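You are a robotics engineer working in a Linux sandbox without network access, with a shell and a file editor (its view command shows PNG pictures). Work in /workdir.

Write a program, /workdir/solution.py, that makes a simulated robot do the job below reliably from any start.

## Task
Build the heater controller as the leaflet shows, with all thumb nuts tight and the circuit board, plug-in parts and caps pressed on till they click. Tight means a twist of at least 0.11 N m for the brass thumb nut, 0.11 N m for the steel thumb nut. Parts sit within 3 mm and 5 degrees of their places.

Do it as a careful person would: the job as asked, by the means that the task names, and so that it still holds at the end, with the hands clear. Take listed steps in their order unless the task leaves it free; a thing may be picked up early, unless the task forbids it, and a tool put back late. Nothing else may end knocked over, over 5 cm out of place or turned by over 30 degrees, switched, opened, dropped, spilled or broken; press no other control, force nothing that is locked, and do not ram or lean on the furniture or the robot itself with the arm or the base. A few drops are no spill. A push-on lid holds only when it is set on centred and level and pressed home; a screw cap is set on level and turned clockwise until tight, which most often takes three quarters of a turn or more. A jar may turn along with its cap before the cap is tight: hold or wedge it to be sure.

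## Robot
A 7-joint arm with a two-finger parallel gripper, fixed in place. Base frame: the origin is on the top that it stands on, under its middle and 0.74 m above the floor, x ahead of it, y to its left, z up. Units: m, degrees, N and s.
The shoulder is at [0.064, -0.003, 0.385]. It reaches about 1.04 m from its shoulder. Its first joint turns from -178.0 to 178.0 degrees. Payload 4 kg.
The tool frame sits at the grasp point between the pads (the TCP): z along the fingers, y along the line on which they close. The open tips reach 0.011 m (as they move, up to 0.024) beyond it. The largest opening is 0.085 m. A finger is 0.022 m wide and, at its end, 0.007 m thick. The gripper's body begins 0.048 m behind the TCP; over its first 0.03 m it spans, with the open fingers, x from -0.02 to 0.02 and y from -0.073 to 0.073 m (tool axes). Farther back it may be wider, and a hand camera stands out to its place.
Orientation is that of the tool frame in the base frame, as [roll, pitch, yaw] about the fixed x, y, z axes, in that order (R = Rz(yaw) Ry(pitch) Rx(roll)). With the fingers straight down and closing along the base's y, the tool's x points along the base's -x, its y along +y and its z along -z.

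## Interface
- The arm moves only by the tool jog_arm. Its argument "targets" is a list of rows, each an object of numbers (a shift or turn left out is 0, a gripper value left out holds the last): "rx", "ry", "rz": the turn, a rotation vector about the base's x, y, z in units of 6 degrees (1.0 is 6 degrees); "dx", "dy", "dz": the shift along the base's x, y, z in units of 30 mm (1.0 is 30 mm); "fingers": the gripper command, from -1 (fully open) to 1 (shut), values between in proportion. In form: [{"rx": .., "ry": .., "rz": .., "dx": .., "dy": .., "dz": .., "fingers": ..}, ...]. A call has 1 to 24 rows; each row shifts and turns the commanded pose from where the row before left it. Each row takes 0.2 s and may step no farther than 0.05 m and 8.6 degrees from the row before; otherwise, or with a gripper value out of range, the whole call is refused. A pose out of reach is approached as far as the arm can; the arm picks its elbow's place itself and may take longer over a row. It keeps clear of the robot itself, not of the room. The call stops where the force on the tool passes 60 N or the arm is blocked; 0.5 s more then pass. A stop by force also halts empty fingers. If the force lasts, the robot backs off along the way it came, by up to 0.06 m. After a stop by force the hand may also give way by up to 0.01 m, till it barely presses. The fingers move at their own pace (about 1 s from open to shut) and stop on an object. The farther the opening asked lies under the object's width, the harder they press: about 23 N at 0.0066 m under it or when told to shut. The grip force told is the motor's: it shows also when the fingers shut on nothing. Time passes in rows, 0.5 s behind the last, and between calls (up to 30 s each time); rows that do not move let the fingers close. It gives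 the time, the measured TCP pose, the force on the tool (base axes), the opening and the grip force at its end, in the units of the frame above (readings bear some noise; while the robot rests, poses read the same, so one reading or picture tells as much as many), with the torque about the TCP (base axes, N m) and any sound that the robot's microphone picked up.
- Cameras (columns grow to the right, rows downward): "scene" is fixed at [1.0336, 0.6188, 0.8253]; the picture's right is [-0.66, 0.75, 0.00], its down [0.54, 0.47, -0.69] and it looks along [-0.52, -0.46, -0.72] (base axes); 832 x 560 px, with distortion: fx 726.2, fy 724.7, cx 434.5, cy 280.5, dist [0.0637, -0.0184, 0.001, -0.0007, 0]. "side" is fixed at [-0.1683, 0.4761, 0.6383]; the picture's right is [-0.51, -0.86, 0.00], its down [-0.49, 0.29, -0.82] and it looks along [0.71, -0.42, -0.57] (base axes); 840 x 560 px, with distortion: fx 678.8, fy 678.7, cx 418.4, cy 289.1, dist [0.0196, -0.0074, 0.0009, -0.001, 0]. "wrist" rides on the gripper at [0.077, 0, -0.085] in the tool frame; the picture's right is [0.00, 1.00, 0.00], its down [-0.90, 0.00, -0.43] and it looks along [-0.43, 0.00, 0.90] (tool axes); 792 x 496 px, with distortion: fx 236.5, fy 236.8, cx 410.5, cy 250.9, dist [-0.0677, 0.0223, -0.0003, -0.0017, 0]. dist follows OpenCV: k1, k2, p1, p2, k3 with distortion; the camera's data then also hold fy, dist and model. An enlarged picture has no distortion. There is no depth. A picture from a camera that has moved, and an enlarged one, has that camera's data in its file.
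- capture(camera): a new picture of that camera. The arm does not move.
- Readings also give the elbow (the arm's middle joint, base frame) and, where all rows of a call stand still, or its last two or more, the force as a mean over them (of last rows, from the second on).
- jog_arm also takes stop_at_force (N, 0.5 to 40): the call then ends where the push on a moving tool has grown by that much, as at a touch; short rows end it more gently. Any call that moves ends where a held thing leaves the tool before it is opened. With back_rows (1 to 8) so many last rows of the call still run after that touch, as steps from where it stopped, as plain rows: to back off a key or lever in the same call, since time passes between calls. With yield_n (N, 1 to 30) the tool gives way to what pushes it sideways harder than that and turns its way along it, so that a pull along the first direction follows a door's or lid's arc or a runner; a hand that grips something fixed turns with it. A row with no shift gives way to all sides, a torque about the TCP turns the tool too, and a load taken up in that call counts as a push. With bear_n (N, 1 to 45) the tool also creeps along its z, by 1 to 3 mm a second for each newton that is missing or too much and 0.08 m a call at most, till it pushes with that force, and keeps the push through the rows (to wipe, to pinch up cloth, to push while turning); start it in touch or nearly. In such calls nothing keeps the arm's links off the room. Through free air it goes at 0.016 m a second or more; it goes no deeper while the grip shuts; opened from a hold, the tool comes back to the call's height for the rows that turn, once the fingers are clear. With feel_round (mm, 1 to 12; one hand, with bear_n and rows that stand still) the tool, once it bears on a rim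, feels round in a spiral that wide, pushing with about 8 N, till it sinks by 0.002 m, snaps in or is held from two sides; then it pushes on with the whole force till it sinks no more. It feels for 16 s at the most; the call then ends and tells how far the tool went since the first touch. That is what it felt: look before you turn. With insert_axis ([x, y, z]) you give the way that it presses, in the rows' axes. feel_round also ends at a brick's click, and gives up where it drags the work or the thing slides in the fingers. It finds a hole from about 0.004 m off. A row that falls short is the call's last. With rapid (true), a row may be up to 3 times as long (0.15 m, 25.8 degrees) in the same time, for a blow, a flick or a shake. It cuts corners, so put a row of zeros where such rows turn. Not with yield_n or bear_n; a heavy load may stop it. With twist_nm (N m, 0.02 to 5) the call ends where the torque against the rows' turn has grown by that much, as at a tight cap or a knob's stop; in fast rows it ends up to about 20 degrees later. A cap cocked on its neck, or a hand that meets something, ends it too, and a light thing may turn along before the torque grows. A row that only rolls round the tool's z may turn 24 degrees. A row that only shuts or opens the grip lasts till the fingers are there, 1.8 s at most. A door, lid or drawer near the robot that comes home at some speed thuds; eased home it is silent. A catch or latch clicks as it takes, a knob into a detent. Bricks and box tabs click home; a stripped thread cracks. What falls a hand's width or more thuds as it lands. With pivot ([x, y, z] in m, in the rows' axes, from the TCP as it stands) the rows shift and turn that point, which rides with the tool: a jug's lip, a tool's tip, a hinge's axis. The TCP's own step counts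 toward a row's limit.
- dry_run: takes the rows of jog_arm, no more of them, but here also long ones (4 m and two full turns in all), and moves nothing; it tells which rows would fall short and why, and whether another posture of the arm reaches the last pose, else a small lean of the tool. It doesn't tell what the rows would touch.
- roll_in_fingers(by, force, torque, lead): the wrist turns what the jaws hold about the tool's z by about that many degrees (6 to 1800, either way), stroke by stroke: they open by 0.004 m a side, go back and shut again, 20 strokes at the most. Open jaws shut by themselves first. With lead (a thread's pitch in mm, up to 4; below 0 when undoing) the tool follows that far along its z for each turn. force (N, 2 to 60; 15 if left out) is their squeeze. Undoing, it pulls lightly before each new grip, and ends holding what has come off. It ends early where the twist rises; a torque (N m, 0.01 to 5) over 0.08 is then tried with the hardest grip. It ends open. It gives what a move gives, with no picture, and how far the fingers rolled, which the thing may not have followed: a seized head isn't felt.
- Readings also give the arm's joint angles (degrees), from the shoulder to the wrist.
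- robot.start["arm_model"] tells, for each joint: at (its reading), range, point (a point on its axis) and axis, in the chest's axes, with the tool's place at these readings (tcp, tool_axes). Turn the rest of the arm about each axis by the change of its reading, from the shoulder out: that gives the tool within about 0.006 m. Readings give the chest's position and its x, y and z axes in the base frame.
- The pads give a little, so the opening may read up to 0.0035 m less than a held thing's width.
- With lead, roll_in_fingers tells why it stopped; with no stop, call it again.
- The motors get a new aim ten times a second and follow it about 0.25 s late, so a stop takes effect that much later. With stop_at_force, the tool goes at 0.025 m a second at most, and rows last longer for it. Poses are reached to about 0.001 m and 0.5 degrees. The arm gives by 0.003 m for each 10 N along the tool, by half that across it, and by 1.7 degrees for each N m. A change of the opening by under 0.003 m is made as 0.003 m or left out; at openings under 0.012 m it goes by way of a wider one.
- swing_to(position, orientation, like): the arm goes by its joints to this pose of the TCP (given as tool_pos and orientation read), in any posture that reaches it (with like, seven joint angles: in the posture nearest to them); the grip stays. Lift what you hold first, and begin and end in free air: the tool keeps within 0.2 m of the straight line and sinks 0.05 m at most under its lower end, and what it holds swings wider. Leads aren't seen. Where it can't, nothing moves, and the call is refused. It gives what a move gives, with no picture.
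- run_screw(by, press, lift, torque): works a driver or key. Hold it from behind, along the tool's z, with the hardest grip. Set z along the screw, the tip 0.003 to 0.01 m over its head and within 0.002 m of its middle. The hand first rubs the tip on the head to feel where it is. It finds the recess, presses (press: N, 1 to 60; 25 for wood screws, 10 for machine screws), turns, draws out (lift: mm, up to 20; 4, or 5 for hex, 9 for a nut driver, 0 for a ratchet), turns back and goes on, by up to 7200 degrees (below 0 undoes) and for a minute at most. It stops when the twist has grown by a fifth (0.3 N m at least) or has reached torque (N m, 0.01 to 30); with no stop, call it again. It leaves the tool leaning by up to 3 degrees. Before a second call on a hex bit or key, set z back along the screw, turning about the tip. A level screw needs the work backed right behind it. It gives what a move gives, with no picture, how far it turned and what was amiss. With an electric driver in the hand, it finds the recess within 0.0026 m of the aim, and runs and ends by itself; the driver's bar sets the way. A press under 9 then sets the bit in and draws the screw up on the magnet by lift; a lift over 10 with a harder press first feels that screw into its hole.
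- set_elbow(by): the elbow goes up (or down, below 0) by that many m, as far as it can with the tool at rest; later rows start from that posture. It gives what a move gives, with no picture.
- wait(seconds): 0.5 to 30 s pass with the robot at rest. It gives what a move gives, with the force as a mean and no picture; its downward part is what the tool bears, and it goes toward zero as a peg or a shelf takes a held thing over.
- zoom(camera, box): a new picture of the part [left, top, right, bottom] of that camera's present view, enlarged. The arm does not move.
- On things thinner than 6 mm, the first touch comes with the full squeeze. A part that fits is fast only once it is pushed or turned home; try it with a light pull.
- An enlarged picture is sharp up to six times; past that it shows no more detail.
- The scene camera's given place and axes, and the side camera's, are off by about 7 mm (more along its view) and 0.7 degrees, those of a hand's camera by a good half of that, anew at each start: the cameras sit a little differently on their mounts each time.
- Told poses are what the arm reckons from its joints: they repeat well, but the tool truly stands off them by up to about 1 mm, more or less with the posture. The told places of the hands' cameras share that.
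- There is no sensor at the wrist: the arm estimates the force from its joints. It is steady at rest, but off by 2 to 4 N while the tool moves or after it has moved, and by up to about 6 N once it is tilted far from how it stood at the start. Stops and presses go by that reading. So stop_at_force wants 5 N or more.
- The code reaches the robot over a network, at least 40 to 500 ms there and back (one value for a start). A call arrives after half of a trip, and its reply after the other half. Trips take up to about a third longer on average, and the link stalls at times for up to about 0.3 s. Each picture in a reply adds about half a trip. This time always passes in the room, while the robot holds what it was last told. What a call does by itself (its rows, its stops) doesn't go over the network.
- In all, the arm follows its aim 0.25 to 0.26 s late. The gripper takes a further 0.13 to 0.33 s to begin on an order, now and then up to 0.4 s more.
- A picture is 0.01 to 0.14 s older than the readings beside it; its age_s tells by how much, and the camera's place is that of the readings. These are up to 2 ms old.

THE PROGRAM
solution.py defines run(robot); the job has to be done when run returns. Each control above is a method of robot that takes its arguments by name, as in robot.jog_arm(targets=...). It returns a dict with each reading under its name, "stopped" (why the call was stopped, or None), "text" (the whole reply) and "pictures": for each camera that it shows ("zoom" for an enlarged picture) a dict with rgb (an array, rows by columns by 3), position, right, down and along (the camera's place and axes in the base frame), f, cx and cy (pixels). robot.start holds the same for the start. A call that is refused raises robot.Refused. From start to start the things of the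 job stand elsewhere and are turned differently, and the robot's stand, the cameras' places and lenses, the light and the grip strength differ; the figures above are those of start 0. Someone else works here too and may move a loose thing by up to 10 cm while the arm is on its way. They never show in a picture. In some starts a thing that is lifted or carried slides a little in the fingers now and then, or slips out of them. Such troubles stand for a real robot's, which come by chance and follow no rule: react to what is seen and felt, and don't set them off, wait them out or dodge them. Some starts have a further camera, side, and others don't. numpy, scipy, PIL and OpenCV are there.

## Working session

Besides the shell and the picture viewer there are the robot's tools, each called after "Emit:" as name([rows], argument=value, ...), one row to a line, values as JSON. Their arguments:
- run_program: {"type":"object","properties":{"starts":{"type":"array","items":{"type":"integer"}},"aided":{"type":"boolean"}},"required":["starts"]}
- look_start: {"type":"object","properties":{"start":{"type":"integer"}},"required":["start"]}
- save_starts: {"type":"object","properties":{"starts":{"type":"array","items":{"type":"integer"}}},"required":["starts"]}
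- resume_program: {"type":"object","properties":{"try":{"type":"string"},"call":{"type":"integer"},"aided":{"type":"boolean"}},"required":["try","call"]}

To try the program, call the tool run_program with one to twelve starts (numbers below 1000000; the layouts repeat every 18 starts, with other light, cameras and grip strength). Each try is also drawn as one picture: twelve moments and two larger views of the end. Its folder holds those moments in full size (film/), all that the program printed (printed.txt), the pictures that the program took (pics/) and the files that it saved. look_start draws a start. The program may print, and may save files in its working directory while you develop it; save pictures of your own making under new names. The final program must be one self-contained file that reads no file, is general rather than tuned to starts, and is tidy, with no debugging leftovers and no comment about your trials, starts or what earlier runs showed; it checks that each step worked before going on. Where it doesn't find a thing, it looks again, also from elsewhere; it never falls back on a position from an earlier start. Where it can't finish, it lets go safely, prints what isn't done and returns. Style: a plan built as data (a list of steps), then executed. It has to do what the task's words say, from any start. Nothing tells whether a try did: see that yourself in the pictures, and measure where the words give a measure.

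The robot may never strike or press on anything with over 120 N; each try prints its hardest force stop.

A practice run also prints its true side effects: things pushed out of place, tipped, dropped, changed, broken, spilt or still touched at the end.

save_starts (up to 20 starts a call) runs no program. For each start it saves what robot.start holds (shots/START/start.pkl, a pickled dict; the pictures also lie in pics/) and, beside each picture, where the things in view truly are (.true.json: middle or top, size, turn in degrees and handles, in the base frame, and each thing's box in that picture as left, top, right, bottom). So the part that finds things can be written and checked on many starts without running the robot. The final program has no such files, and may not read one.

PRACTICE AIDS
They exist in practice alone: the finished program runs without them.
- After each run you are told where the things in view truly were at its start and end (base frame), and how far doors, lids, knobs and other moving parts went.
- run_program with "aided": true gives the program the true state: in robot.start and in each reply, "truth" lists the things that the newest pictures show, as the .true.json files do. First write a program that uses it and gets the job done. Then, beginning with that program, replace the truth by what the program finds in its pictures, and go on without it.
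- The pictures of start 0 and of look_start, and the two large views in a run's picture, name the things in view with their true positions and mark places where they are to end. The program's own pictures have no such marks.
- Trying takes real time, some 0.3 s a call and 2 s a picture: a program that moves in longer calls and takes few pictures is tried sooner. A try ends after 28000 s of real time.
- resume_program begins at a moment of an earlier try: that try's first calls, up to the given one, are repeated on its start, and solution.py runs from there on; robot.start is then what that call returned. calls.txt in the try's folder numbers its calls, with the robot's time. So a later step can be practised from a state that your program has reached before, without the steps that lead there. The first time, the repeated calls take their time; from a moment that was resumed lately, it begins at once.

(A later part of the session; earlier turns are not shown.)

```bash
cd /workdir; cat src/10_geometry.py src/20_models.py
```

```text
"""Builds the heater controller that the leaflet shows.

Things are found by fitting their known edges to pictures of the hand camera. Grasps are chosen by a
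small planner that checks reach and clearance. Lengths are in metres unless they are marked with MM.
"""
import itertools
from dataclasses import dataclass, field

import cv2
import numpy as np
from scipy.spatial.transform import Rotation

MM = 1e-3
UP = np.array([0.0, 0.0, 1.0])


# ------------------------------------------------------------------------------------------ frames

def frame(position=(0, 0, 0), rotation=None):
    pose = np.eye(4)
    pose[:3, 3] = position
    if rotation is not None:
        pose[:3, :3] = rotation
    return pose


def shift(x=0.0, y=0.0, z=0.0):
    return frame((x, y, z))


def turn(axis, degrees):
    """A turn about the frame's x, y or z."""
    i, j = {"x": (1, 2), "y": (2, 0), "z": (0, 1)}[axis]
    c, s = np.cos(np.radians(degrees)), np.sin(np.radians(degrees))
    pose = np.eye(4)
    pose[i, i], pose[i, j], pose[j, i], pose[j, j] = c, -s, s, c
    return pose


def inverse(pose):
    return frame(-pose[:3, :3].T @ pose[:3, 3], pose[:3, :3].T)


def apply(pose, points):
    return np.asarray(points) @ pose[:3, :3].T + pose[:3, 3]


def unit(vectors):
    return vectors / np.maximum(np.linalg.norm(vectors, axis=-1, keepdims=True), 1e-12)


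def nudged(pose, step):
    """The pose shifted by step[:3] and turned about its own origin by step[3:], in the outer axes."""
    return frame(pose[:3, 3] + step[:3], cv2.Rodrigues(np.array(step[3:], float))[0] @ pose[:3, :3])


def difference(pose, other):
    """The step that nudges other to pose."""
    spin = Rotation.from_matrix(pose[:3, :3] @ other[:3, :3].T).as_rotvec()
    return np.r_[pose[:3, 3] - other[:3, 3], spin]


def apart(pose, other):
    """Distance and angle (degrees) between two poses."""
    step = difference(pose, other)
    return np.linalg.norm(step[:3]), np.degrees(np.linalg.norm(step[3:]))


def heading(pose):
    return np.degrees(np.arctan2(pose[1, 0], pose[0, 0]))


def lean(pose):
    return np.degrees(np.arccos(np.clip(pose[2, 2], -1, 1)))


def wrapped(degrees):
    return (degrees + 180.0) % 360.0 - 180.0


def hand_down(yaw, tilt=0.0):
    """Fingers down with the camera on the side of yaw; a positive tilt raises the camera's side."""
    return turn("z", yaw) @ turn("y", -tilt) @ turn("x", 180)


# ------------------------------------------------------------------------------------------ shapes

class Shape:
    """Edges (for seeing) and solids (for hiding and clearance) of a rigid thing, drawn in millimetres."""

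    def __init__(self, pitch):
        self.pitch = pitch
        self.edges = np.zeros((0, 13))    # point, direction, the two faces' normals, rounding
        self.solids = np.zeros((0, 7))    # centre, half sizes, 1 for an upright cylinder

    def _add(self, points, direction, normal, other, rounding=0.0):
        columns = [np.broadcast_to(c, points.shape) for c in (points * MM, direction, normal, other)]
        self.edges = np.vstack([self.edges, np.hstack(columns + [np.full((len(points), 1), rounding * MM)])])

    def line(self, a, b, normal, other=None, rounding=0.0):
        a, b = np.array(a, float), np.array(b, float)
        count = max(2, round(np.linalg.norm(b - a) / self.pitch))
        along = (np.arange(count)[:, None] + 1.0) / (count + 1)
        self._add(a + along * (b - a), unit(b - a), normal, normal if other is None else other, rounding)
        return self

    def ring(self, x, y, z, diameter, facing=1, rim=False):
        count = max(12, round(np.pi * diameter / self.pitch))
        angle = np.arange(count) * 2 * np.pi / count
        out = np.column_stack([np.cos(angle), np.sin(angle), 0 * angle])
        self._add(out * diameter / 2 + (x, y, z), np.cross(UP, out), facing * UP, out if rim else facing * UP)
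        return self

    def patch(self, x, y, z, length, width):
        corners = [(x + i * length / 2, y + j * width / 2, z) for i, j in ((-1, -1), (1, -1), (1, 1), (-1, 1))]
        for a, b in zip(corners, corners[1:] + corners[:1]):
            self.line(a, b, UP)
        return self

    def solid(self, x, y, low, high, length, width, cylinder=False):
        row = np.array([x, y, (low + high) / 2, length / 2, width / 2, (high - low) / 2]) * MM
        self.solids = np.vstack([self.solids, np.r_[row, cylinder]])
        return self

    def box(self, x, y, low, high, length, width, rounding=0.0, foot=True):
        centre = np.array([x, y, (low + high) / 2])
        half = np.array([length, width, high - low]) / 2 - rounding
        for axis, i, j in itertools.product(range(3), (-1, 1), (-1, 1)):
            along, normal, other = np.roll(np.eye(3), -axis, axis=0) * [[1], [i], [j]]
            if foot or min(normal[2], other[2]) >= 0:
                middle = centre + half * (normal + other)
                self.line(middle - half * along, middle + half * along, normal, other, rounding)
        return self.solid(x, y, low, high, length, width)

    def cylinder(self, x, y, low, high, diameter, chamfer=0.0, foot=False):
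        self.ring(x, y, high, diameter - 2 * chamfer, rim=True)
        if foot:
            self.ring(x, y, low, diameter - 2 * chamfer, facing=-1, rim=True)
        for i, j in itertools.product((-1, 1), (-1, 1)):
            self.line((x, y, low + chamfer), (x, y, high - chamfer), (i, 0, 0), (0, j, 0), diameter / 2)
        return self.solid(x, y, low, high, diameter, diameter, cylinder=True)

    def outline(self, eye):
        """Edge points, their directions and whether they face an eye at this place."""
        point, direction, normal, other = np.split(self.edges[:, :12], 4, axis=1)
        rounding = self.edges[:, 12]
        sight = unit(eye - point)
        a, b = np.sum(normal * sight, 1), np.sum(other * sight, 1)
        bulge = unit(normal * np.abs(b)[:, None] + other * np.abs(a)[:, None])
        facing = np.where(rounding > 0, a * b < 0, np.maximum(a, b) > 0.08)
        return point + rounding[:, None] * bulge, direction, facing

    def hides(self, points, eye, grown):
        """Whether the solids, grown by that much, stand between each point and the eye."""
        if not len(self.solids) or not len(points):
            return np.zeros(len(points), bool)
        half = np.maximum(self.solids[:, 3:6] + grown, 1e-5)
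        origin = points[:, None] - self.solids[:, :3]
        ray = (eye - points)[:, None] + 1e-12
        near, far = np.sort([(-half - origin) / ray, (half - origin) / ray], axis=0)
        near, far = np.maximum(near.max(2), 0), np.minimum(far.min(2), 1)
        closest = -np.sum(origin[..., :2] * ray[..., :2], 2) / np.sum(ray[..., :2] ** 2, 2)
        at = origin[..., :2] + np.clip(closest, near, np.maximum(near, far))[..., None] * ray[..., :2]
        inside = (self.solids[:, 6] == 0) | (np.linalg.norm(at, axis=2) < half[:, 0])
        return ((near < far) & inside).any(1)

    def distance(self, points):
        """Each point's distance from the nearest solid; below zero inside."""
        gap = np.abs(points[:, None] - self.solids[:, :3]) - self.solids[:, 3:6]
        round_ = self.solids[:, 6] > 0
        radial = np.linalg.norm(points[:, None, :2] - self.solids[round_, :2], axis=2)
        gap[:, round_, 0], gap[:, round_, 1] = radial - self.solids[round_, 3], -1.0
        return (np.linalg.norm(np.maximum(gap, 0), axis=2) + np.minimum(gap.max(2), 0)).min(1)

    def corners(self):
        signs = np.array(list(itertools.product((-1, 1), repeat=3)))
        return (self.solids[:, None, :3] + signs * self.solids[:, None, 3:6]).reshape(-1, 3)


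# ----------------------------------------------------------------------------------------- the kit
# A part's frame has its origin under its middle and z up, as the part sits in the finished controller.
# The chassis' frame lies on its plate: x towards the relay's end, y towards the front.

POST_TOP, STUD_TOP, LID_STUD_TOP, SHAFT_TOP, STANDOFF_TOP, PEG_TOP = 50.4, 41.4, 61.3, 63.7, 8.3, 16.3
STUDS = [(50, 24), (50, -24)]
LID_STUDS = [(89, 59), (-89, -59)]
SHAFTS = {"orange": (-56, 34), "green": (-12, 34)}
BOARD_MIDDLE = (-30, -20)
BOARD_HOLES = [(-37, -22), (-37, 22), (37, 22)]
SOCKETS = {"red": 31.5, "blue": 10.5, "yellow": -10.5, "purple": -31.5}
MAT_TOP, MAT_THICKNESS = -6.3, 11.4
MAT_LOW, MAT_HIGH = (-357, -310), (358, 198)
TABLE_HIGH = (428, 225)


def chassis_shape():
    shape = Shape(3.0).patch(0, 0, 0, 189, 128.6).solid(0, 0, MAT_TOP, 0, 190, 130)
    profile = [(0, 0), (15.83, 0), (15.83, 2.97), (10.9, 2.97), (10.9, 6.81), (15.83, 6.81), (15.83, 15.83),
               (6.81, 15.83), (6.81, 10.9), (2.97, 10.9), (2.97, 15.83), (0, 15.83)]
    for i, j in itertools.product((-1, 1), (-1, 1)):
        top = [np.array([i * (94.93 - u), j * (64.93 - v), POST_TOP]) for u, v in profile]
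        walls = [unit(np.cross(b - a, UP)) * i * j for a, b in zip(top, top[1:] + top[:1])]
        for k, corner in enumerate(top):
            shape.line(corner, top[(k + 1) % len(top)], UP, walls[k])
            if k not in (3, 4, 8, 9):
                shape.line(corner - POST_TOP * UP, corner, walls[k], walls[k - 1])
        shape.solid(i * 87, j * 57, 0, POST_TOP, 15.9, 15.9)
        shape.cylinder(BOARD_MIDDLE[0] + 37 * i, BOARD_MIDDLE[1] + 22 * j, 0, STANDOFF_TOP, 9)
    for x, y in BOARD_HOLES:
        shape.solid(BOARD_MIDDLE[0] + x, BOARD_MIDDLE[1] + y, STANDOFF_TOP, PEG_TOP, 4, 4, cylinder=True)
    for x, y in LID_STUDS:
        shape.solid(x, y, POST_TOP, LID_STUD_TOP, 4.6, 4.6, cylinder=True)
    for x, y in STUDS:
        shape.cylinder(x, y, 0, STUD_TOP, 4.46, chamfer=0.86)
    for x, y in SHAFTS.values():
        shape.box(x, y, 0, 26.7, 17.87, 17.87, rounding=1.05, foot=False)
        shape.cylinder(x, y, 26.7, SHAFT_TOP, 5.94, chamfer=1.0)
    return shape


def heat_sink_shape():
    shape = Shape(2.0).box(0, 0, 0, 12, 47.7, 79.7, foot=False)
    for k in (-1, 1):
        shape.ring(0, 24 * k, 12, 6.3).line((-20, 39.85 * k, 8), (20, 39.85 * k, 8), (0, k, 0))
        shape.line((23.85 * k, -39.85, 0), (23.85 * k, 39.85, 0), (k, 0, 0))
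    return shape


def relay_shape():
    shape = Shape(2.0).box(0, 0, 0, 20.2, 42.8, 59.8).patch(0, 0, 20.2, 35.9, 25.9)
    for k in (-1, 1):
        shape.ring(0, 24 * k, 20.2, 6.0).ring(15 * k, 22, 20.4, 6.9).ring(15 * k, -22, 20.4, 6.9)
    return shape


def board_shape():
    shape = Shape(2.0).box(0, 0, 0, 1.6, 83.9, 55.8, foot=False)
    for x, y in BOARD_HOLES:
        shape.ring(x, y, 1.6, 5.0)
    for x in SOCKETS.values():
        shape.box(x, 0, 1.6, 10.95, 15.75, 17.75, foot=False).patch(x, 0, 10.95, 8.6, 10.6)
    return shape


def plug_shape():
    return Shape(1.2).box(0, 0, 7, 23.9, 13.9, 17.9, rounding=0.8).box(0, 0, 0, 9, 7.9, 9.9, rounding=0.8)


def nut_shape():
    return Shape(1.2).cylinder(0, 0, 0, 12, 18.2, foot=True).ring(0, 0, 12, 5.6).ring(0, 0, 0, 5.6, facing=-1)


def cap_shape(diameter, height):
    return Shape(1.2).cylinder(0, 0, 0, height, diameter, chamfer=0.5, foot=True).ring(0, 0, 0, 6.8, facing=-1)


def panel_shape(length):
    return Shape(3.0).box(0, 0, 0, 49.5, length, 2.85)


def lid_shape():
    shape = Shape(3.0).box(0, 0, 0, 2.5, 194.1, 133.9, foot=False)
    for x, y in LID_STUDS:
        shape.ring(x, y, 2.5, 6.35)
    for x, y in SHAFTS.values():
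        shape.ring(x, y, 2.5, 8.3)
    return shape.box(7, -8, 2.5, 17.2, 54, 29.2, rounding=1.9, foot=False).patch(7, -8, 17.2, 46, 21.9)


def bench_shape():
    """The mat and the table, in the chassis' frame."""
    low, high, table = np.array(MAT_LOW), np.array(MAT_HIGH), MAT_TOP - MAT_THICKNESS
    shape = Shape(3.0).solid(*(low + high) / 2, table, MAT_TOP, *(high - low))
    return shape.solid(*(np.array(TABLE_HIGH) - 750), table - 30, table, 1500, 1500)


def leaflet_shape():
    return Shape(3.0).solid(0, -4, -5, 308, 430, 12)


def holders_shape():
    shape = Shape(3.0)
    for k in range(4):
        shape.solid(11.5 + 46.7 * k, 145, MAT_TOP, MAT_TOP + 9, 17, 20)
    return shape


def feet_shape(length):
    """The wooden feet in which a panel stands."""
    shape = Shape(3.0)
    for i, j in itertools.product((-1, 1), (-1, 1)):
        shape.solid(i * (length / 2 - 7.7), j * 5.6, 0, 14, 14, 7)
    return shape


LEAFLET_PLACE = shift(2 * MM, -122 * MM, -5 * MM) @ turn("x", 27.5)


# ---------------------------------------------------------------------------------------- the hand

OPEN = 0.085
MOUNT = shift(0.0768, 0, -0.0847) @ turn("y", -25.5) @ turn("z", 90)


def tip_reach(opening):
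    """How far the finger tips lie beyond the TCP; they swing forward on their links as they close."""
    return np.sqrt(0.0575 ** 2 - (opening / 2 - 0.0057) ** 2) - 0.0335


def hand_shape(opening):
    """What the hand camera sees of the hand."""
    shape, tip, gap = Shape(2.0), tip_reach(opening) / MM, opening / 2 / MM
    for k in (-1, 1):
        for x, y in ((11, 6.66), (11, 1.57), (-10.7, 0)):
            shape.line((x, k * (gap + y), tip - 36), (x, k * (gap + y), tip - 8), (1, 0, 0))
        shape.line((-4, k * gap, tip), (4, k * gap, tip), (1, 0, 0))
        shape.line((11, k * (gap + 1.57), tip - 37.15), (11, k * (gap + 6.66), tip - 37.15), (1, 0, 0))
        shape.solid(0, k * (gap + 3.33), tip - 37.2, tip, 21.7, 6.66)
        shape.solid(0, k * (gap + 11), tip - 50, tip - 6, 15, 10)
        for part in (0, 0.33, 0.66, 1):
            y, z = (1 - part) * (gap + 9) + part * 13, (1 - part) * (tip - 46) - part * 72
            shape.solid(0, k * y, z - 9, z + 9, 37, 16)
            shape.solid(0, k * (gap + 25 + part * (60 - gap - 25)), z - 12, z + 6, 28, 20)
    return shape.solid(0, 0, -150, -55, 40, 70).solid(0, 0, -150, -70, 75, 85)


def lattice(*axes):
    return np.array(list(itertools.product(*axes)), float)


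def hand_balls(opening):
    """The hand as balls (x, y, z, radius) in the tool's frame, for clearance."""
    tip, gap = tip_reach(opening) / MM, opening / 2 / MM
    finger = [lattice((-10, -5, 0, 5, 10), (gap + 1, gap + 6), tip - np.array([1, 6, 13, 21, 29, 36]), [1]),
              lattice((-4, 4), [gap + 10], tip - np.array([10, 18, 26, 34]), [5])]
    for part in (0, 0.33, 0.66, 1):
        y, z = (1 - part) * (gap + 9) + part * 13, (1 - part) * (tip - 45) - part * 75
        finger.append(lattice((-11, 0, 11), [y], [z], [9]))
        y, z = (1 - part) * (gap + 25) + part * (53 + 0.3 * gap), (1 - part) * (tip - 51) + part * (tip - 92)
        finger.append(lattice((-7, 7), [y], [z], [8]))
    finger = np.vstack(finger)
    body = [lattice([0], (-20, 0, 20), [-75], [22]), lattice([0], [0], (-105, -135, -170, -215, -260), [46]),
            lattice([-50], (-14, 14), (-88, -110), [16]), lattice([84], [0], [-97], [21]),
            lattice([58], [0], [-115], [16]), lattice([68], (-34, 0, 34), [-155], [20])]
    return np.vstack([finger, finger * (1, -1, 1, 1)] + body) * MM


def stand_shape():
    """The robot's own stand, mast and column, in the base frame."""
    shape = Shape(3.0).solid(20, 46, 66, 106, 206, 352).solid(0, 0, 0, 66, 196, 196, cylinder=True)
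    return shape.solid(-44, 174, 100, 1200, 80, 80, cylinder=True).solid(60, 0, 100, 330, 110, 110, cylinder=True)
```

```bash
cd /workdir; cat src/30_vision.py dev/kin.py dev/base.py dev/lib.py dev/t_chassis.py
```

```text
# ------------------------------------------------------------------------------------------ seeing

@dataclass(eq=False)
class Body:
    """A shape at a place: in the base frame, or in the tool's frame while it is held."""
    shape: Shape
    pose: np.ndarray
    held: bool = False

    def placed(self, view):
        return view.tool @ self.pose if self.held else self.pose


class View:
    """A picture without distortion, with its camera and the hand's state when it was taken."""
    WAYS = 8

    def __init__(self, picture, mount=None, opening=OPEN):
        axes = np.column_stack([picture["right"], picture["down"], picture["along"]])
        self.camera = frame(picture["position"], Rotation.from_matrix(axes).as_matrix())
        self.f, self.centre = float(picture["f"]), np.array([picture["cx"], picture["cy"]])
        self.rgb = np.ascontiguousarray(picture["rgb"])
        if picture.get("dist") is not None:
            lens = np.array([[self.f, 0, picture["cx"]], [0, picture.get("fy", self.f), picture["cy"]], [0, 0, 1]])
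            ideal = np.array([[self.f, 0, picture["cx"]], [0, self.f, picture["cy"]], [0, 0, 1]])
            self.rgb = cv2.undistort(self.rgb, lens, np.array(picture["dist"], float), None, ideal)
        self.size = np.array(self.rgb.shape[1::-1])
        self.image = cv2.GaussianBlur(np.sqrt(self.rgb.astype(np.float32) + 8) * 22, (0, 0), 0.9)
        self.tool = self.hand = None
        self._evidence = {}
        if mount is not None:
            self.tool, self.hand = self.camera @ inverse(MOUNT), Body(hand_shape(opening), np.eye(4), held=True)
            self.camera = self.tool @ mount

    @property
    def eye(self):
        return self.camera[:3, 3]

    def project(self, points):
        local = (points - self.eye) @ self.camera[:3, :3]
        return self.f * local[..., :2] / np.maximum(local[..., 2:], 1e-3) + self.centre

    def inside(self, pixels, border=4):
        return np.all((pixels > border) & (pixels < self.size - 1 - border), axis=-1)

    def ray(self, pixels):
        flat = (np.asarray(pixels, float) - self.centre) / self.f
        return np.concatenate([flat, np.ones_like(flat[..., :1])], axis=-1) @ self.camera[:3, :3].T

    def at_height(self, pixels, height):
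        ray = self.ray(pixels)
        return self.eye + ray * (height - self.eye[2]) / np.minimum(ray[..., 2:], -1e-3)

    def scale(self, point):
        """Pixels to the metre at that point."""
        return self.f / max((point - self.eye) @ self.camera[:3, 2], 0.02)

    def sample(self, image, pixels):
        pixels = pixels.astype(np.float32)
        return cv2.remap(image, pixels[..., 0], pixels[..., 1], cv2.INTER_LINEAR, borderMode=cv2.BORDER_REPLICATE)

    def unhidden(self, points, others):
        clear = np.ones(len(points), bool)
        for other, grown in others:
            back = inverse(other.placed(self))
            clear[clear] = ~other.shape.hides(apply(back, points[clear]), apply(back, self.eye), grown)
        return clear

    def edges(self, body, others=(), stride=1):
        """A body's visible edge points, their pixels and their normals in the picture."""
        pose = body.placed(self)
        points, directions, facing = body.shape.outline(apply(inverse(pose), self.eye))
        points, directions = apply(pose, points[facing][::stride]), directions[facing][::stride] @ pose[:3, :3].T
        pixels = self.project(points)
        tangents = self.project(points + MM * directions) - pixels
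        keep = self.inside(pixels) & (np.linalg.norm(tangents, axis=1) > 0.25 * MM * self.scale(pose[:3, 3]))
        if body is not self.hand:
            screens = [(body, -0.3 * MM)] + [(other, -0.1 * MM) for other in others if other is not body]
            screens += [(self.hand, (0.25 if body.held else 1.2) * MM)] if self.hand else []
            keep[keep] = self.unhidden(points[keep], screens)
        return points[keep], pixels[keep], unit(tangents[keep])[:, ::-1] * (-1, 1)

    def nearest_edges(self, pixels, normals, reach):
        """How far along each normal the picture has an edge, and whether it has one."""
        offsets = np.arange(-reach - 2, reach + 3, dtype=float)
        lines = pixels[:, None] + offsets[:, None] * normals[:, None]
        sideways = 1.5 * normals[:, None, ::-1] * (-1, 1)
        left, middle, right = (self.sample(self.image, lines + k * sideways) for k in (-1, 0, 1))
        profile = (left + middle + right) / 3
        strength = np.linalg.norm(profile[:, 2:] - profile[:, :-2], axis=2) / 2
        askew = np.linalg.norm(right - left, axis=2)[:, 2:-2] / 3
        before, here, after = strength[:, :-2], strength[:, 1:-1], strength[:, 2:]
        peak = (here > before) & (here >= after) & (here > 2.2) & (here > 1.3 * askew)
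        offsets = offsets[2:-2] + 0.5 * (before - after) / np.where(peak, before - 2 * here + after, -1e3)
        merit = np.where(peak, np.sqrt(here) * np.exp(-2 * (offsets / reach) ** 2), 0)
        best = np.arange(len(pixels)), merit.argmax(1)
        return offsets[best], merit[best] > 0

    def evidence(self, slack):
        """For each way that an edge may run, how well one shows within slack pixels of each pixel."""
        if slack not in self._evidence:
            dx, dy = (cv2.Sobel(self.image, cv2.CV_32F, *order, scale=1 / 8) for order in ((1, 0), (0, 1)))
            xx, yy, xy = (dx * dx).sum(2), (dy * dy).sum(2), (dx * dy).sum(2)
            disc = cv2.getStructuringElement(cv2.MORPH_ELLIPSE, (2 * (slack // 2) + 1,) * 2)
            maps = []
            for angle in np.arange(self.WAYS) * np.pi / self.WAYS:
                c, s = float(np.cos(angle)), float(np.sin(angle))
                across = np.maximum(c * c * xx + 2 * c * s * xy + s * s * yy, 0)
                strength = np.sqrt(across) - 1.7 * np.sqrt(np.maximum(xx + yy - across, 0))
                level = cv2.dilate(np.clip((strength - 1.2) / 4, 0, 1), disc)
                maps.append(cv2.GaussianBlur(level, (0, 0), max(0.5, slack / 3)))
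            self._evidence[slack] = np.array(maps, np.float16)
        return self._evidence[slack]


def spread(sideways, upward, tilt, twist):
    """How far a pose may be off (mm, mm, degrees, degrees), as a sigma for each of its six ways."""
    return np.r_[np.array([sideways, sideways, upward]) * MM, np.radians([tilt, tilt, twist])]


def search(views, shape, poses, shifts, slack, others=(), held=False, points=110):
    """Tries each pose at each shift. Gives (score, pose) with each pose's best shift, the best first."""
    results = []
    for pose in poses:
        total, count = np.zeros(len(shifts)), 0
        for view in views:
            body = Body(shape, pose, held)
            places, _, normals = view.edges(body, others, stride=max(1, len(shape.edges) // (2 * points)))
            pixels = view.project(places + (shifts @ view.tool[:3, :3].T if held else shifts)[:, None])
            ways = np.round(np.arctan2(normals[:, 1], normals[:, 0]) * View.WAYS / np.pi).astype(int) % View.WAYS
            u, v = np.moveaxis(np.clip(np.round(pixels), 0, view.size - 1).astype(int), -1, 0)
            maps = view.evidence(int(np.clip(2 * round(slack * view.scale(body.placed(view)[:3, 3]) / 2), 2, 12)))
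            total += (maps[ways, v, u] * view.inside(pixels, 1)).sum(1, dtype=float)
            count += len(places)
        results.append((total.max() / (count + 12 * len(views)), shift(*shifts[total.argmax()]) @ pose))
    return sorted(results, key=lambda result: -result[0])


def grid(radius, step, heights=(0.0,)):
    line = np.arange(-round(radius / step), round(radius / step) + 1) * step
    return lattice(line, line, heights)


def edge_equations(view, body, others, reach):
    """Each seen edge point's miss in pixels, and its gradient against a shift of the point."""
    points, pixels, normals = view.edges(body, others)
    if not len(points):
        return points, points, np.zeros(0), 0
    offsets, found = view.nearest_edges(pixels, normals, reach)
    local = (points - view.eye) @ view.camera[:3, :3]
    slope = np.column_stack([normals, -np.sum(normals * local[:, :2], 1) / local[:, 2]]) * view.f / local[:, 2:]
    return points[found], (slope @ view.camera[:3, :3].T)[found], offsets[found], len(points)


def lever(points, gradients, pose, outer):
    """Gradients against a nudge of pose, whose outer frame stands at outer."""
    return np.hstack([gradients @ outer[:3, :3], np.cross(points - (outer @ pose)[:3, 3], gradients) @ outer[:3, :3]])


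def solve(rows, misses, drift, sigma, width):
    """A robust least-squares step that also pulls back towards the first guess."""
    step, prior = np.zeros(len(sigma)), 1.5 ** 2 / sigma ** 2
    for _ in range(5):
        weights = 1 / (1 + ((misses - rows @ step) / width) ** 2)
        step = np.linalg.solve(rows.T @ (rows * weights[:, None]) + np.diag(prior),
                               rows.T @ (weights * misses) - prior * drift)
    return step


def match(views, body, others=()):
    """The share of a body's visible edge points that have an edge under them, and how many are visible."""
    hits = total = 0
    for view in views:
        _, _, misses, count = edge_equations(view, body, others, 3)
        allowed = np.clip(0.3 * MM * view.scale(body.placed(view)[:3, 3]), 1.0, 2.5)
        hits, total = hits + np.sum(np.abs(misses) < allowed), total + count
    return hits / (total + 8), total


def fit(views, body, sigma, others=(), reaches=(10, 8, 6, 4, 3, 3), anchor=None):
    """Moves the body's pose onto the edges in the pictures and tells how well it matches."""
    anchor = body.pose if anchor is None else anchor
    for reach in reaches:
        rows, misses = [], []
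        for view in views:
            points, gradients, miss, _ = edge_equations(view, body, others, reach)
            rows.append(lever(points, gradients, body.pose, view.tool if body.held else np.eye(4)))
            misses.append(miss)
        step = solve(np.vstack(rows), np.concatenate(misses), difference(body.pose, anchor), sigma, reach / 4)
        body.pose = nudged(body.pose, step)
    return match(views, body, others)[0]


def calibrate(views, finger_views, chassis, mount, reaches):
    """Finds how the hand camera really sits, from views of the chassis and of the finger pads."""
    anchor = chassis.pose
    sigma = np.r_[spread(5, 5, 1, 1), spread(20, 3, 0.15, 5), np.tile(spread(0.05, 0.05, 0.01, 0.01), len(views))]
    slips = np.zeros((len(views), 6))
    for reach in reaches:
        rows, misses = [], []
        for index, view in enumerate(views + finger_views):
            on_chassis = index < len(views)
            view.camera = (nudged(view.tool, slips[index]) if on_chassis else view.tool) @ mount
            points, gradients, miss, _ = edge_equations(view, chassis if on_chassis else view.hand, (), reach)
            row = np.zeros((len(miss), len(sigma)))
            row[:, :6] = -lever(points, gradients, mount, view.tool)
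            if on_chassis:
                row[:, 6:12] = lever(points, gradients, chassis.pose, np.eye(4))
                row[:, 12 + 6 * index:18 + 6 * index] = -lever(points, gradients, view.tool, np.eye(4))
            rows.append(row)
            misses.append(miss)
        drift = np.r_[difference(mount, MOUNT), difference(chassis.pose, anchor), slips.ravel()]
        step = solve(np.vstack(rows), np.concatenate(misses), drift, sigma, reach / 4)
        mount, chassis.pose = nudged(mount, step[:6]), nudged(chassis.pose, step[6:12])
        slips += step[12:].reshape(-1, 6)
    for view in views + finger_views:
        view.camera = view.tool @ mount
    return mount


def find_chassis(view):
    """Looks for a grey plate on the yellowish mat, then tests the chassis' edges there: (score, pose)."""
    cell, height, shape = 5 * MM, (MAT_THICKNESS - MAT_TOP) * MM, chassis_shape()
    xs, ys = np.arange(-0.3, 1.1, cell), np.arange(-1.0, 1.0, cell)
    pixels = view.project(np.dstack(np.meshgrid(xs, ys) + (np.full((len(ys), len(xs)), height),)))
    logs = np.log(view.sample(view.rgb, pixels).astype(np.float32) + 10)
    yellowness = np.clip((logs[..., 0] + logs[..., 1]) / 2 - logs[..., 2], -0.2, 0.45)
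    x, y = np.meshgrid(*[np.arange(-30, 31) * cell] * 2)
    guesses = []
    for yaw in range(0, 180, 5):
        c, s = np.cos(np.radians(yaw)), np.sin(np.radians(yaw))
        outside = np.maximum(np.abs(c * x + s * y) - 0.095, np.abs(c * y - s * x) - 0.065)
        plate, ring = outside < 0, (outside > 0) & (outside < 0.03)
        response = cv2.filter2D(yellowness, -1, ring / ring.sum() - plate / plate.sum()) * view.inside(pixels, 30)
        for _ in range(3):
            row, column = np.unravel_index(response.argmax(), response.shape)
            guesses.append((response[row, column], xs[column], ys[row], yaw))
            response[max(row - 20, 0):row + 20, max(column - 20, 0):column + 20] = 0
    poses = [shift(x, y, height) @ turn("z", yaw + flip) for _, x, y, yaw in sorted(guesses)[-30:] for flip in (0, 180)]
    results = []
    for _, pose in search([view], shape, poses, grid(0.015, 0.003), 0.004, points=200)[:6]:
        body = Body(shape, pose)
        results.append((fit([view], body, spread(10, 8, 0.7, 4), reaches=(5, 4, 3, 3)), body.pose))
    return max(results, key=lambda result: result[0])
class Kin:
    def __init__(s, start):
        m=start['arm_model']; C=np.array(start['chest axes']).T; o=np.array(start['chest position'])
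        s.at=np.radians(m['at']); s.lim=np.radians(m['range'])
        s.pt=np.array(m['point'])@C.T+o; s.ax=np.array(m['axis'])@C.T; s.ax/=np.linalg.norm(s.ax,axis=1)[:,None]
        s.p=C@m['tcp']+o; s.R=Rot.from_matrix(C@np.array(m['tool_axes']).T).as_matrix()
        s.S=np.array([s.pt[0,0],s.pt[0,1],s.pt[1,2]])
        s.L1,s.L2,s.L3=np.linalg.norm(s.pt[3]-s.pt[1]),np.linalg.norm(s.pt[5]-s.pt[3]),np.linalg.norm(s.p-s.pt[5])
    def fk(s,q):
        Rs=Rot.from_rotvec(s.ax*(q-s.at)[:,None]).as_matrix()
        R=np.eye(3); t=np.zeros(3); P=[];A=[]
        for i in range(7):
            P.append(R@s.pt[i]+t); A.append(R@s.ax[i])
            R=R@Rs[i]; t=P[-1]-R@s.pt[i]
        return R@s.p+t, R@s.R, np.array(P), np.array(A)
    def ik(s,p,R,sw=0.,flip=False):
        v=p-s.L3*R[:,2]-s.S; d=np.linalg.norm(v)
        c=(d*d-s.L1**2-s.L2**2)/(2*s.L1*s.L2)
        if abs(c)>1: return None
        q4=np.arccos(c); n=v/d; up=np.array([0,0,1.])-n[2]*n; up/=np.linalg.norm(up)
        up=np.cos(sw)*up+np.sin(sw)*np.cross(n,up)
        a=(s.L1+s.L2*c)/d; e=a*n+np.sqrt(1-a*a)*up
        y=np.cross(up,n); M=np.column_stack([np.cross(y,e),y,e])
        q1,q2,q3=Rot.from_matrix(M).as_euler('ZYZ')
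        q5,q6,q7=Rot.from_matrix((M@Ry(np.degrees(q4))).T@R@Rz(180)).as_euler('ZYZ')
        q=np.array([q1,q2,-q3,q4,-q5,q6,-q7])
        if flip: q[4]+=np.pi; q[6]+=np.pi; q[5]*=-1
        for _ in range(30):
            pp,RR,P,A=s.fk(q); e=np.r_[p-pp,0.3*Rot.from_matrix(R@RR.T).as_rotvec()]
            if np.linalg.norm(e)<1e-4: break
            J=np.vstack([np.cross(A,pp-P).T,0.3*A.T])
            q=q+J.T@np.linalg.solve(J@J.T+1e-5*np.eye(6),e)
        else: return None
        q=(q+np.pi)%(2*np.pi)-np.pi
        return q
    def best(s,p,R,q0=None):
        out=[]
        for sw in (0,-20,20,-40,40):
            for fl in (False,True):
                q=s.ik(np.array(p,float),R,np.radians(sw),fl)
                if q is None: continue
                m=np.degrees(np.minimum(q-s.lim[:,0],s.lim[:,1]-q).min())
                if m<2: continue
                out.append((abs(sw)+0.2*abs(np.degrees(q[4]))+2*max(0,20-m)+2*max(0,15-abs(np.degrees(q[5]))),q))
        return min(out,key=lambda x:x[0])[1] if out else None
def swing(s,p,R):
    if not hasattr(s,'k'): s.k=Kin(s.robot.start)
    q=s.k.best(p,R)
    if q is None: print('noik',p); return False
    try:
        s.r=s.robot.swing_to(position=[float(x) for x in p],orientation=[float(x) for x in Rot.from_matrix(R).as_euler('xyz',degrees=True)],like=[float(x) for x in np.degrees(q)])
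    except s.robot.Refused as e:
        print('refused',e,p); return False
    s.show('swing %s %s'%(np.round(p,4),np.round(np.degrees(q),1))); return True
A.swing=swing
def view(s,name,at,yaw,tilt,dist,half,zup=0.2):
    R=down(yaw,tilt); al=R@[-0.4307,0,0.9026]; dn=R@[-0.9026,0,-0.4307]
    c=np.array(at)-dist*(al-0.15*dn); p=c-R@[0.077,0,-0.085]
    if not s.swing(p,R): return
    s.r=s.robot.wait(seconds=0.5)
    s.snap(name,at=at,half=half)
A.view=view
import builtins
LOG=open('log.txt','w')
def print(*a): builtins.print(*a,file=LOG,flush=True)
import numpy as np, time, pickle, cv2
from scipy.spatial.transform import Rotation as Rot
def Rz(a): return Rot.from_euler('z',a,degrees=True).as_matrix()
def Ry(a): return Rot.from_euler('y',a,degrees=True).as_matrix()
def Rx(a): return Rot.from_euler('x',a,degrees=True).as_matrix()
def pose(r):
    return np.array(r['tool_pos']), Rot.from_euler('xyz', r['orientation'], degrees=True).as_matrix()
def down(yaw, tilt=0):
    # yaw: direction of tool x (camera side); tilt>0 lifts the camera
    return Rz(yaw)@Ry(-tilt)@np.diag([1.,-1,-1])
def row(d,w): return dict(zip(('dx','dy','dz','rx','ry','rz'),map(float,np.r_[np.array(d)/0.03,np.array(w)/6])))
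class A:
    def __init__(s,robot):
        s.robot=robot; s.r=robot.start; s.t0=time.time(); s.n=0
    def show(s,tag):
        r=s.r
        print(f"{tag} t={r['clock']} p={r['tool_pos']} o={r['orientation']} F={r['ft_force']} w={r['width']} q={r['joint angles']} el={r['elbow']} {r['stopped'] or ''}")
    def go(s,p,R,**kw):
        p0,R0=pose(s.r)
        d=np.array(p)-p0; w=Rot.from_matrix(R@R0.T).as_rotvec(degrees=True)
        n=int(max(1,np.ceil(np.linalg.norm(d)/0.045),np.ceil(np.linalg.norm(w)/8)))
        rows=[row(d/n,w/n)]*n
        while rows:
            s.r=s.robot.jog_arm(targets=rows[:24],**kw); rows=rows[24:]
        s.show('go %s'%np.round(p,4))
    def grip(s,w):
        s.r=s.robot.jog_arm(targets=[{'fingers':float(np.clip(1-2*w/0.085,-1,1))}]); s.show('grip')
    def snap(s,name,cam='wrist',at=None,half=None,z=None):
        if at is None: pic=s.robot.capture(camera=cam)['pictures'][cam]
        else:
            c=dict(s.robot.start['pictures'][cam])
            if cam=='wrist':
                p,R=pose(s.r); c['position']=p+R@[0.077,0,-0.085]; c['right']=R[:,1]; c['down']=R@[-0.9026,0,-0.4307]; c['along']=R@[-0.4307,0,0.9026]
            d=np.array(at)-c['position']; Z=d@c['along']
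            u=c['cx']+c['f']*(d@c['right'])/Z; v=c['cy']+c['f']*(d@c['down'])/Z
            H,W=c['rgb'].shape[:2]; h=max(c['f']*half/Z,H/12); w=h*W/H
            u=np.clip(u,w,W-w); v=np.clip(v,h,H-h)
            pic=s.robot.zoom(camera=cam,box=[int(u-w),int(v-h),int(u+w),int(v+h)])['pictures']['zoom']
        pic=dict(pic); pic['tool']=pose(s.r); pic['width']=s.r['width']; pic['q']=s.r['joint angles']
        pickle.dump(pic,open(name+'.pkl','wb')); cv2.imwrite(name+'.png',pic['rgb'][:,:,::-1])
    def view(s,name,at,yaw,tilt,dist,half):
        R=down(yaw,tilt); al=R@[-0.4307,0,0.9026]; dn=R@[-0.9026,0,-0.4307]
        c=np.array(at)-dist*(al-0.15*dn)
        s.go(c-R@[0.077,0,-0.085],R); s.r=s.robot.wait(seconds=0.5)
        s.snap(name,at=at,half=half)
import glob, pickle, sys, json, time
for f in sorted(glob.glob('/workdir/src/*.py')): exec(compile(open(f).read(),f,'exec'))
def _truth(s):
    out=[]
    for c in ('scene','side','wrist'):
        try: T=json.load(open(f'/workdir/shots/{s}/pics/000_{c}.true.json'))['things']
        except FileNotFoundError: continue
        for t in T:
            if not any(t['name']==o['name'] and t['centre']==o['centre'] for o in out): out.append(t)
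    return out
def matpose(s):
    lid=[t for t in _truth(s) if 'lid' in t['name']][0]; a=round(wrapped(lid['yaw']-180)/45)*45
    return shift(*lid['centre'][:2])@turn('z',a)@shift(-0.76,0.045)
def true_chassis(s): return matpose(s)@shift(0.522,-0.010,0.0177)
def start(s): return pickle.load(open(f'/workdir/shots/{s}/start.pkl','rb'))
def overlay(view,bodies,others=(),k=1):
    im=cv2.resize(view.rgb[:,:,::-1],None,fx=k,fy=k)
    for b in bodies:
        p,uv,n=view.edges(b,others)
        if not len(p): continue
        d,g=view.nearest_edges(uv,n,3)
        for (a,c),e,gg in zip(uv,d,g): cv2.circle(im,(int(round(k*(a+.5)-.5)),int(round(k*(c+.5)-.5))),1,(0,255,0) if gg and abs(e)<1.2 else (0,0,255),-1)
    return im
exec(open('/workdir/dev/lib.py').read())
for s in map(int,sys.argv[1:] or range(18)):
    d=start(s); o=[]
    for cam in ('scene','side','wrist'):
        if cam not in d['pictures']: continue
        t=time.time(); v=View(d['pictures'][cam],MOUNT if cam=='wrist' else None); sc,p=find_chassis(v); e=apart(p,true_chassis(s))
        o.append(f'{cam} {sc:.2f} {e[0]*1e3:.0f}mm {e[1]:.1f}deg {time.time()-t:.1f}s')
    print(s,' | '.join(o))
ims=[]
for n in ('g-45_scene','g125_scene','g35_scene','g-90_side'):
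    c=pickle.load(open(f'runs/004_start0/{n}.pkl','rb')); v=View(c); T=frame(*c['tool']); B=hand_balls(0.085); P=apply(T,B[:,:3]); im=v.rgb[:,:,::-1].copy()
    for p,u,r in zip(P,v.project(P),B[:,3]): cv2.circle(im,tuple(np.round(u).astype(int).tolist()),int(r*v.scale(p)),(0,255,255),1)
    ims.append(im[:560,180:700])
cv2.imwrite('dev/t.png',np.hstack(ims[:3]))
```

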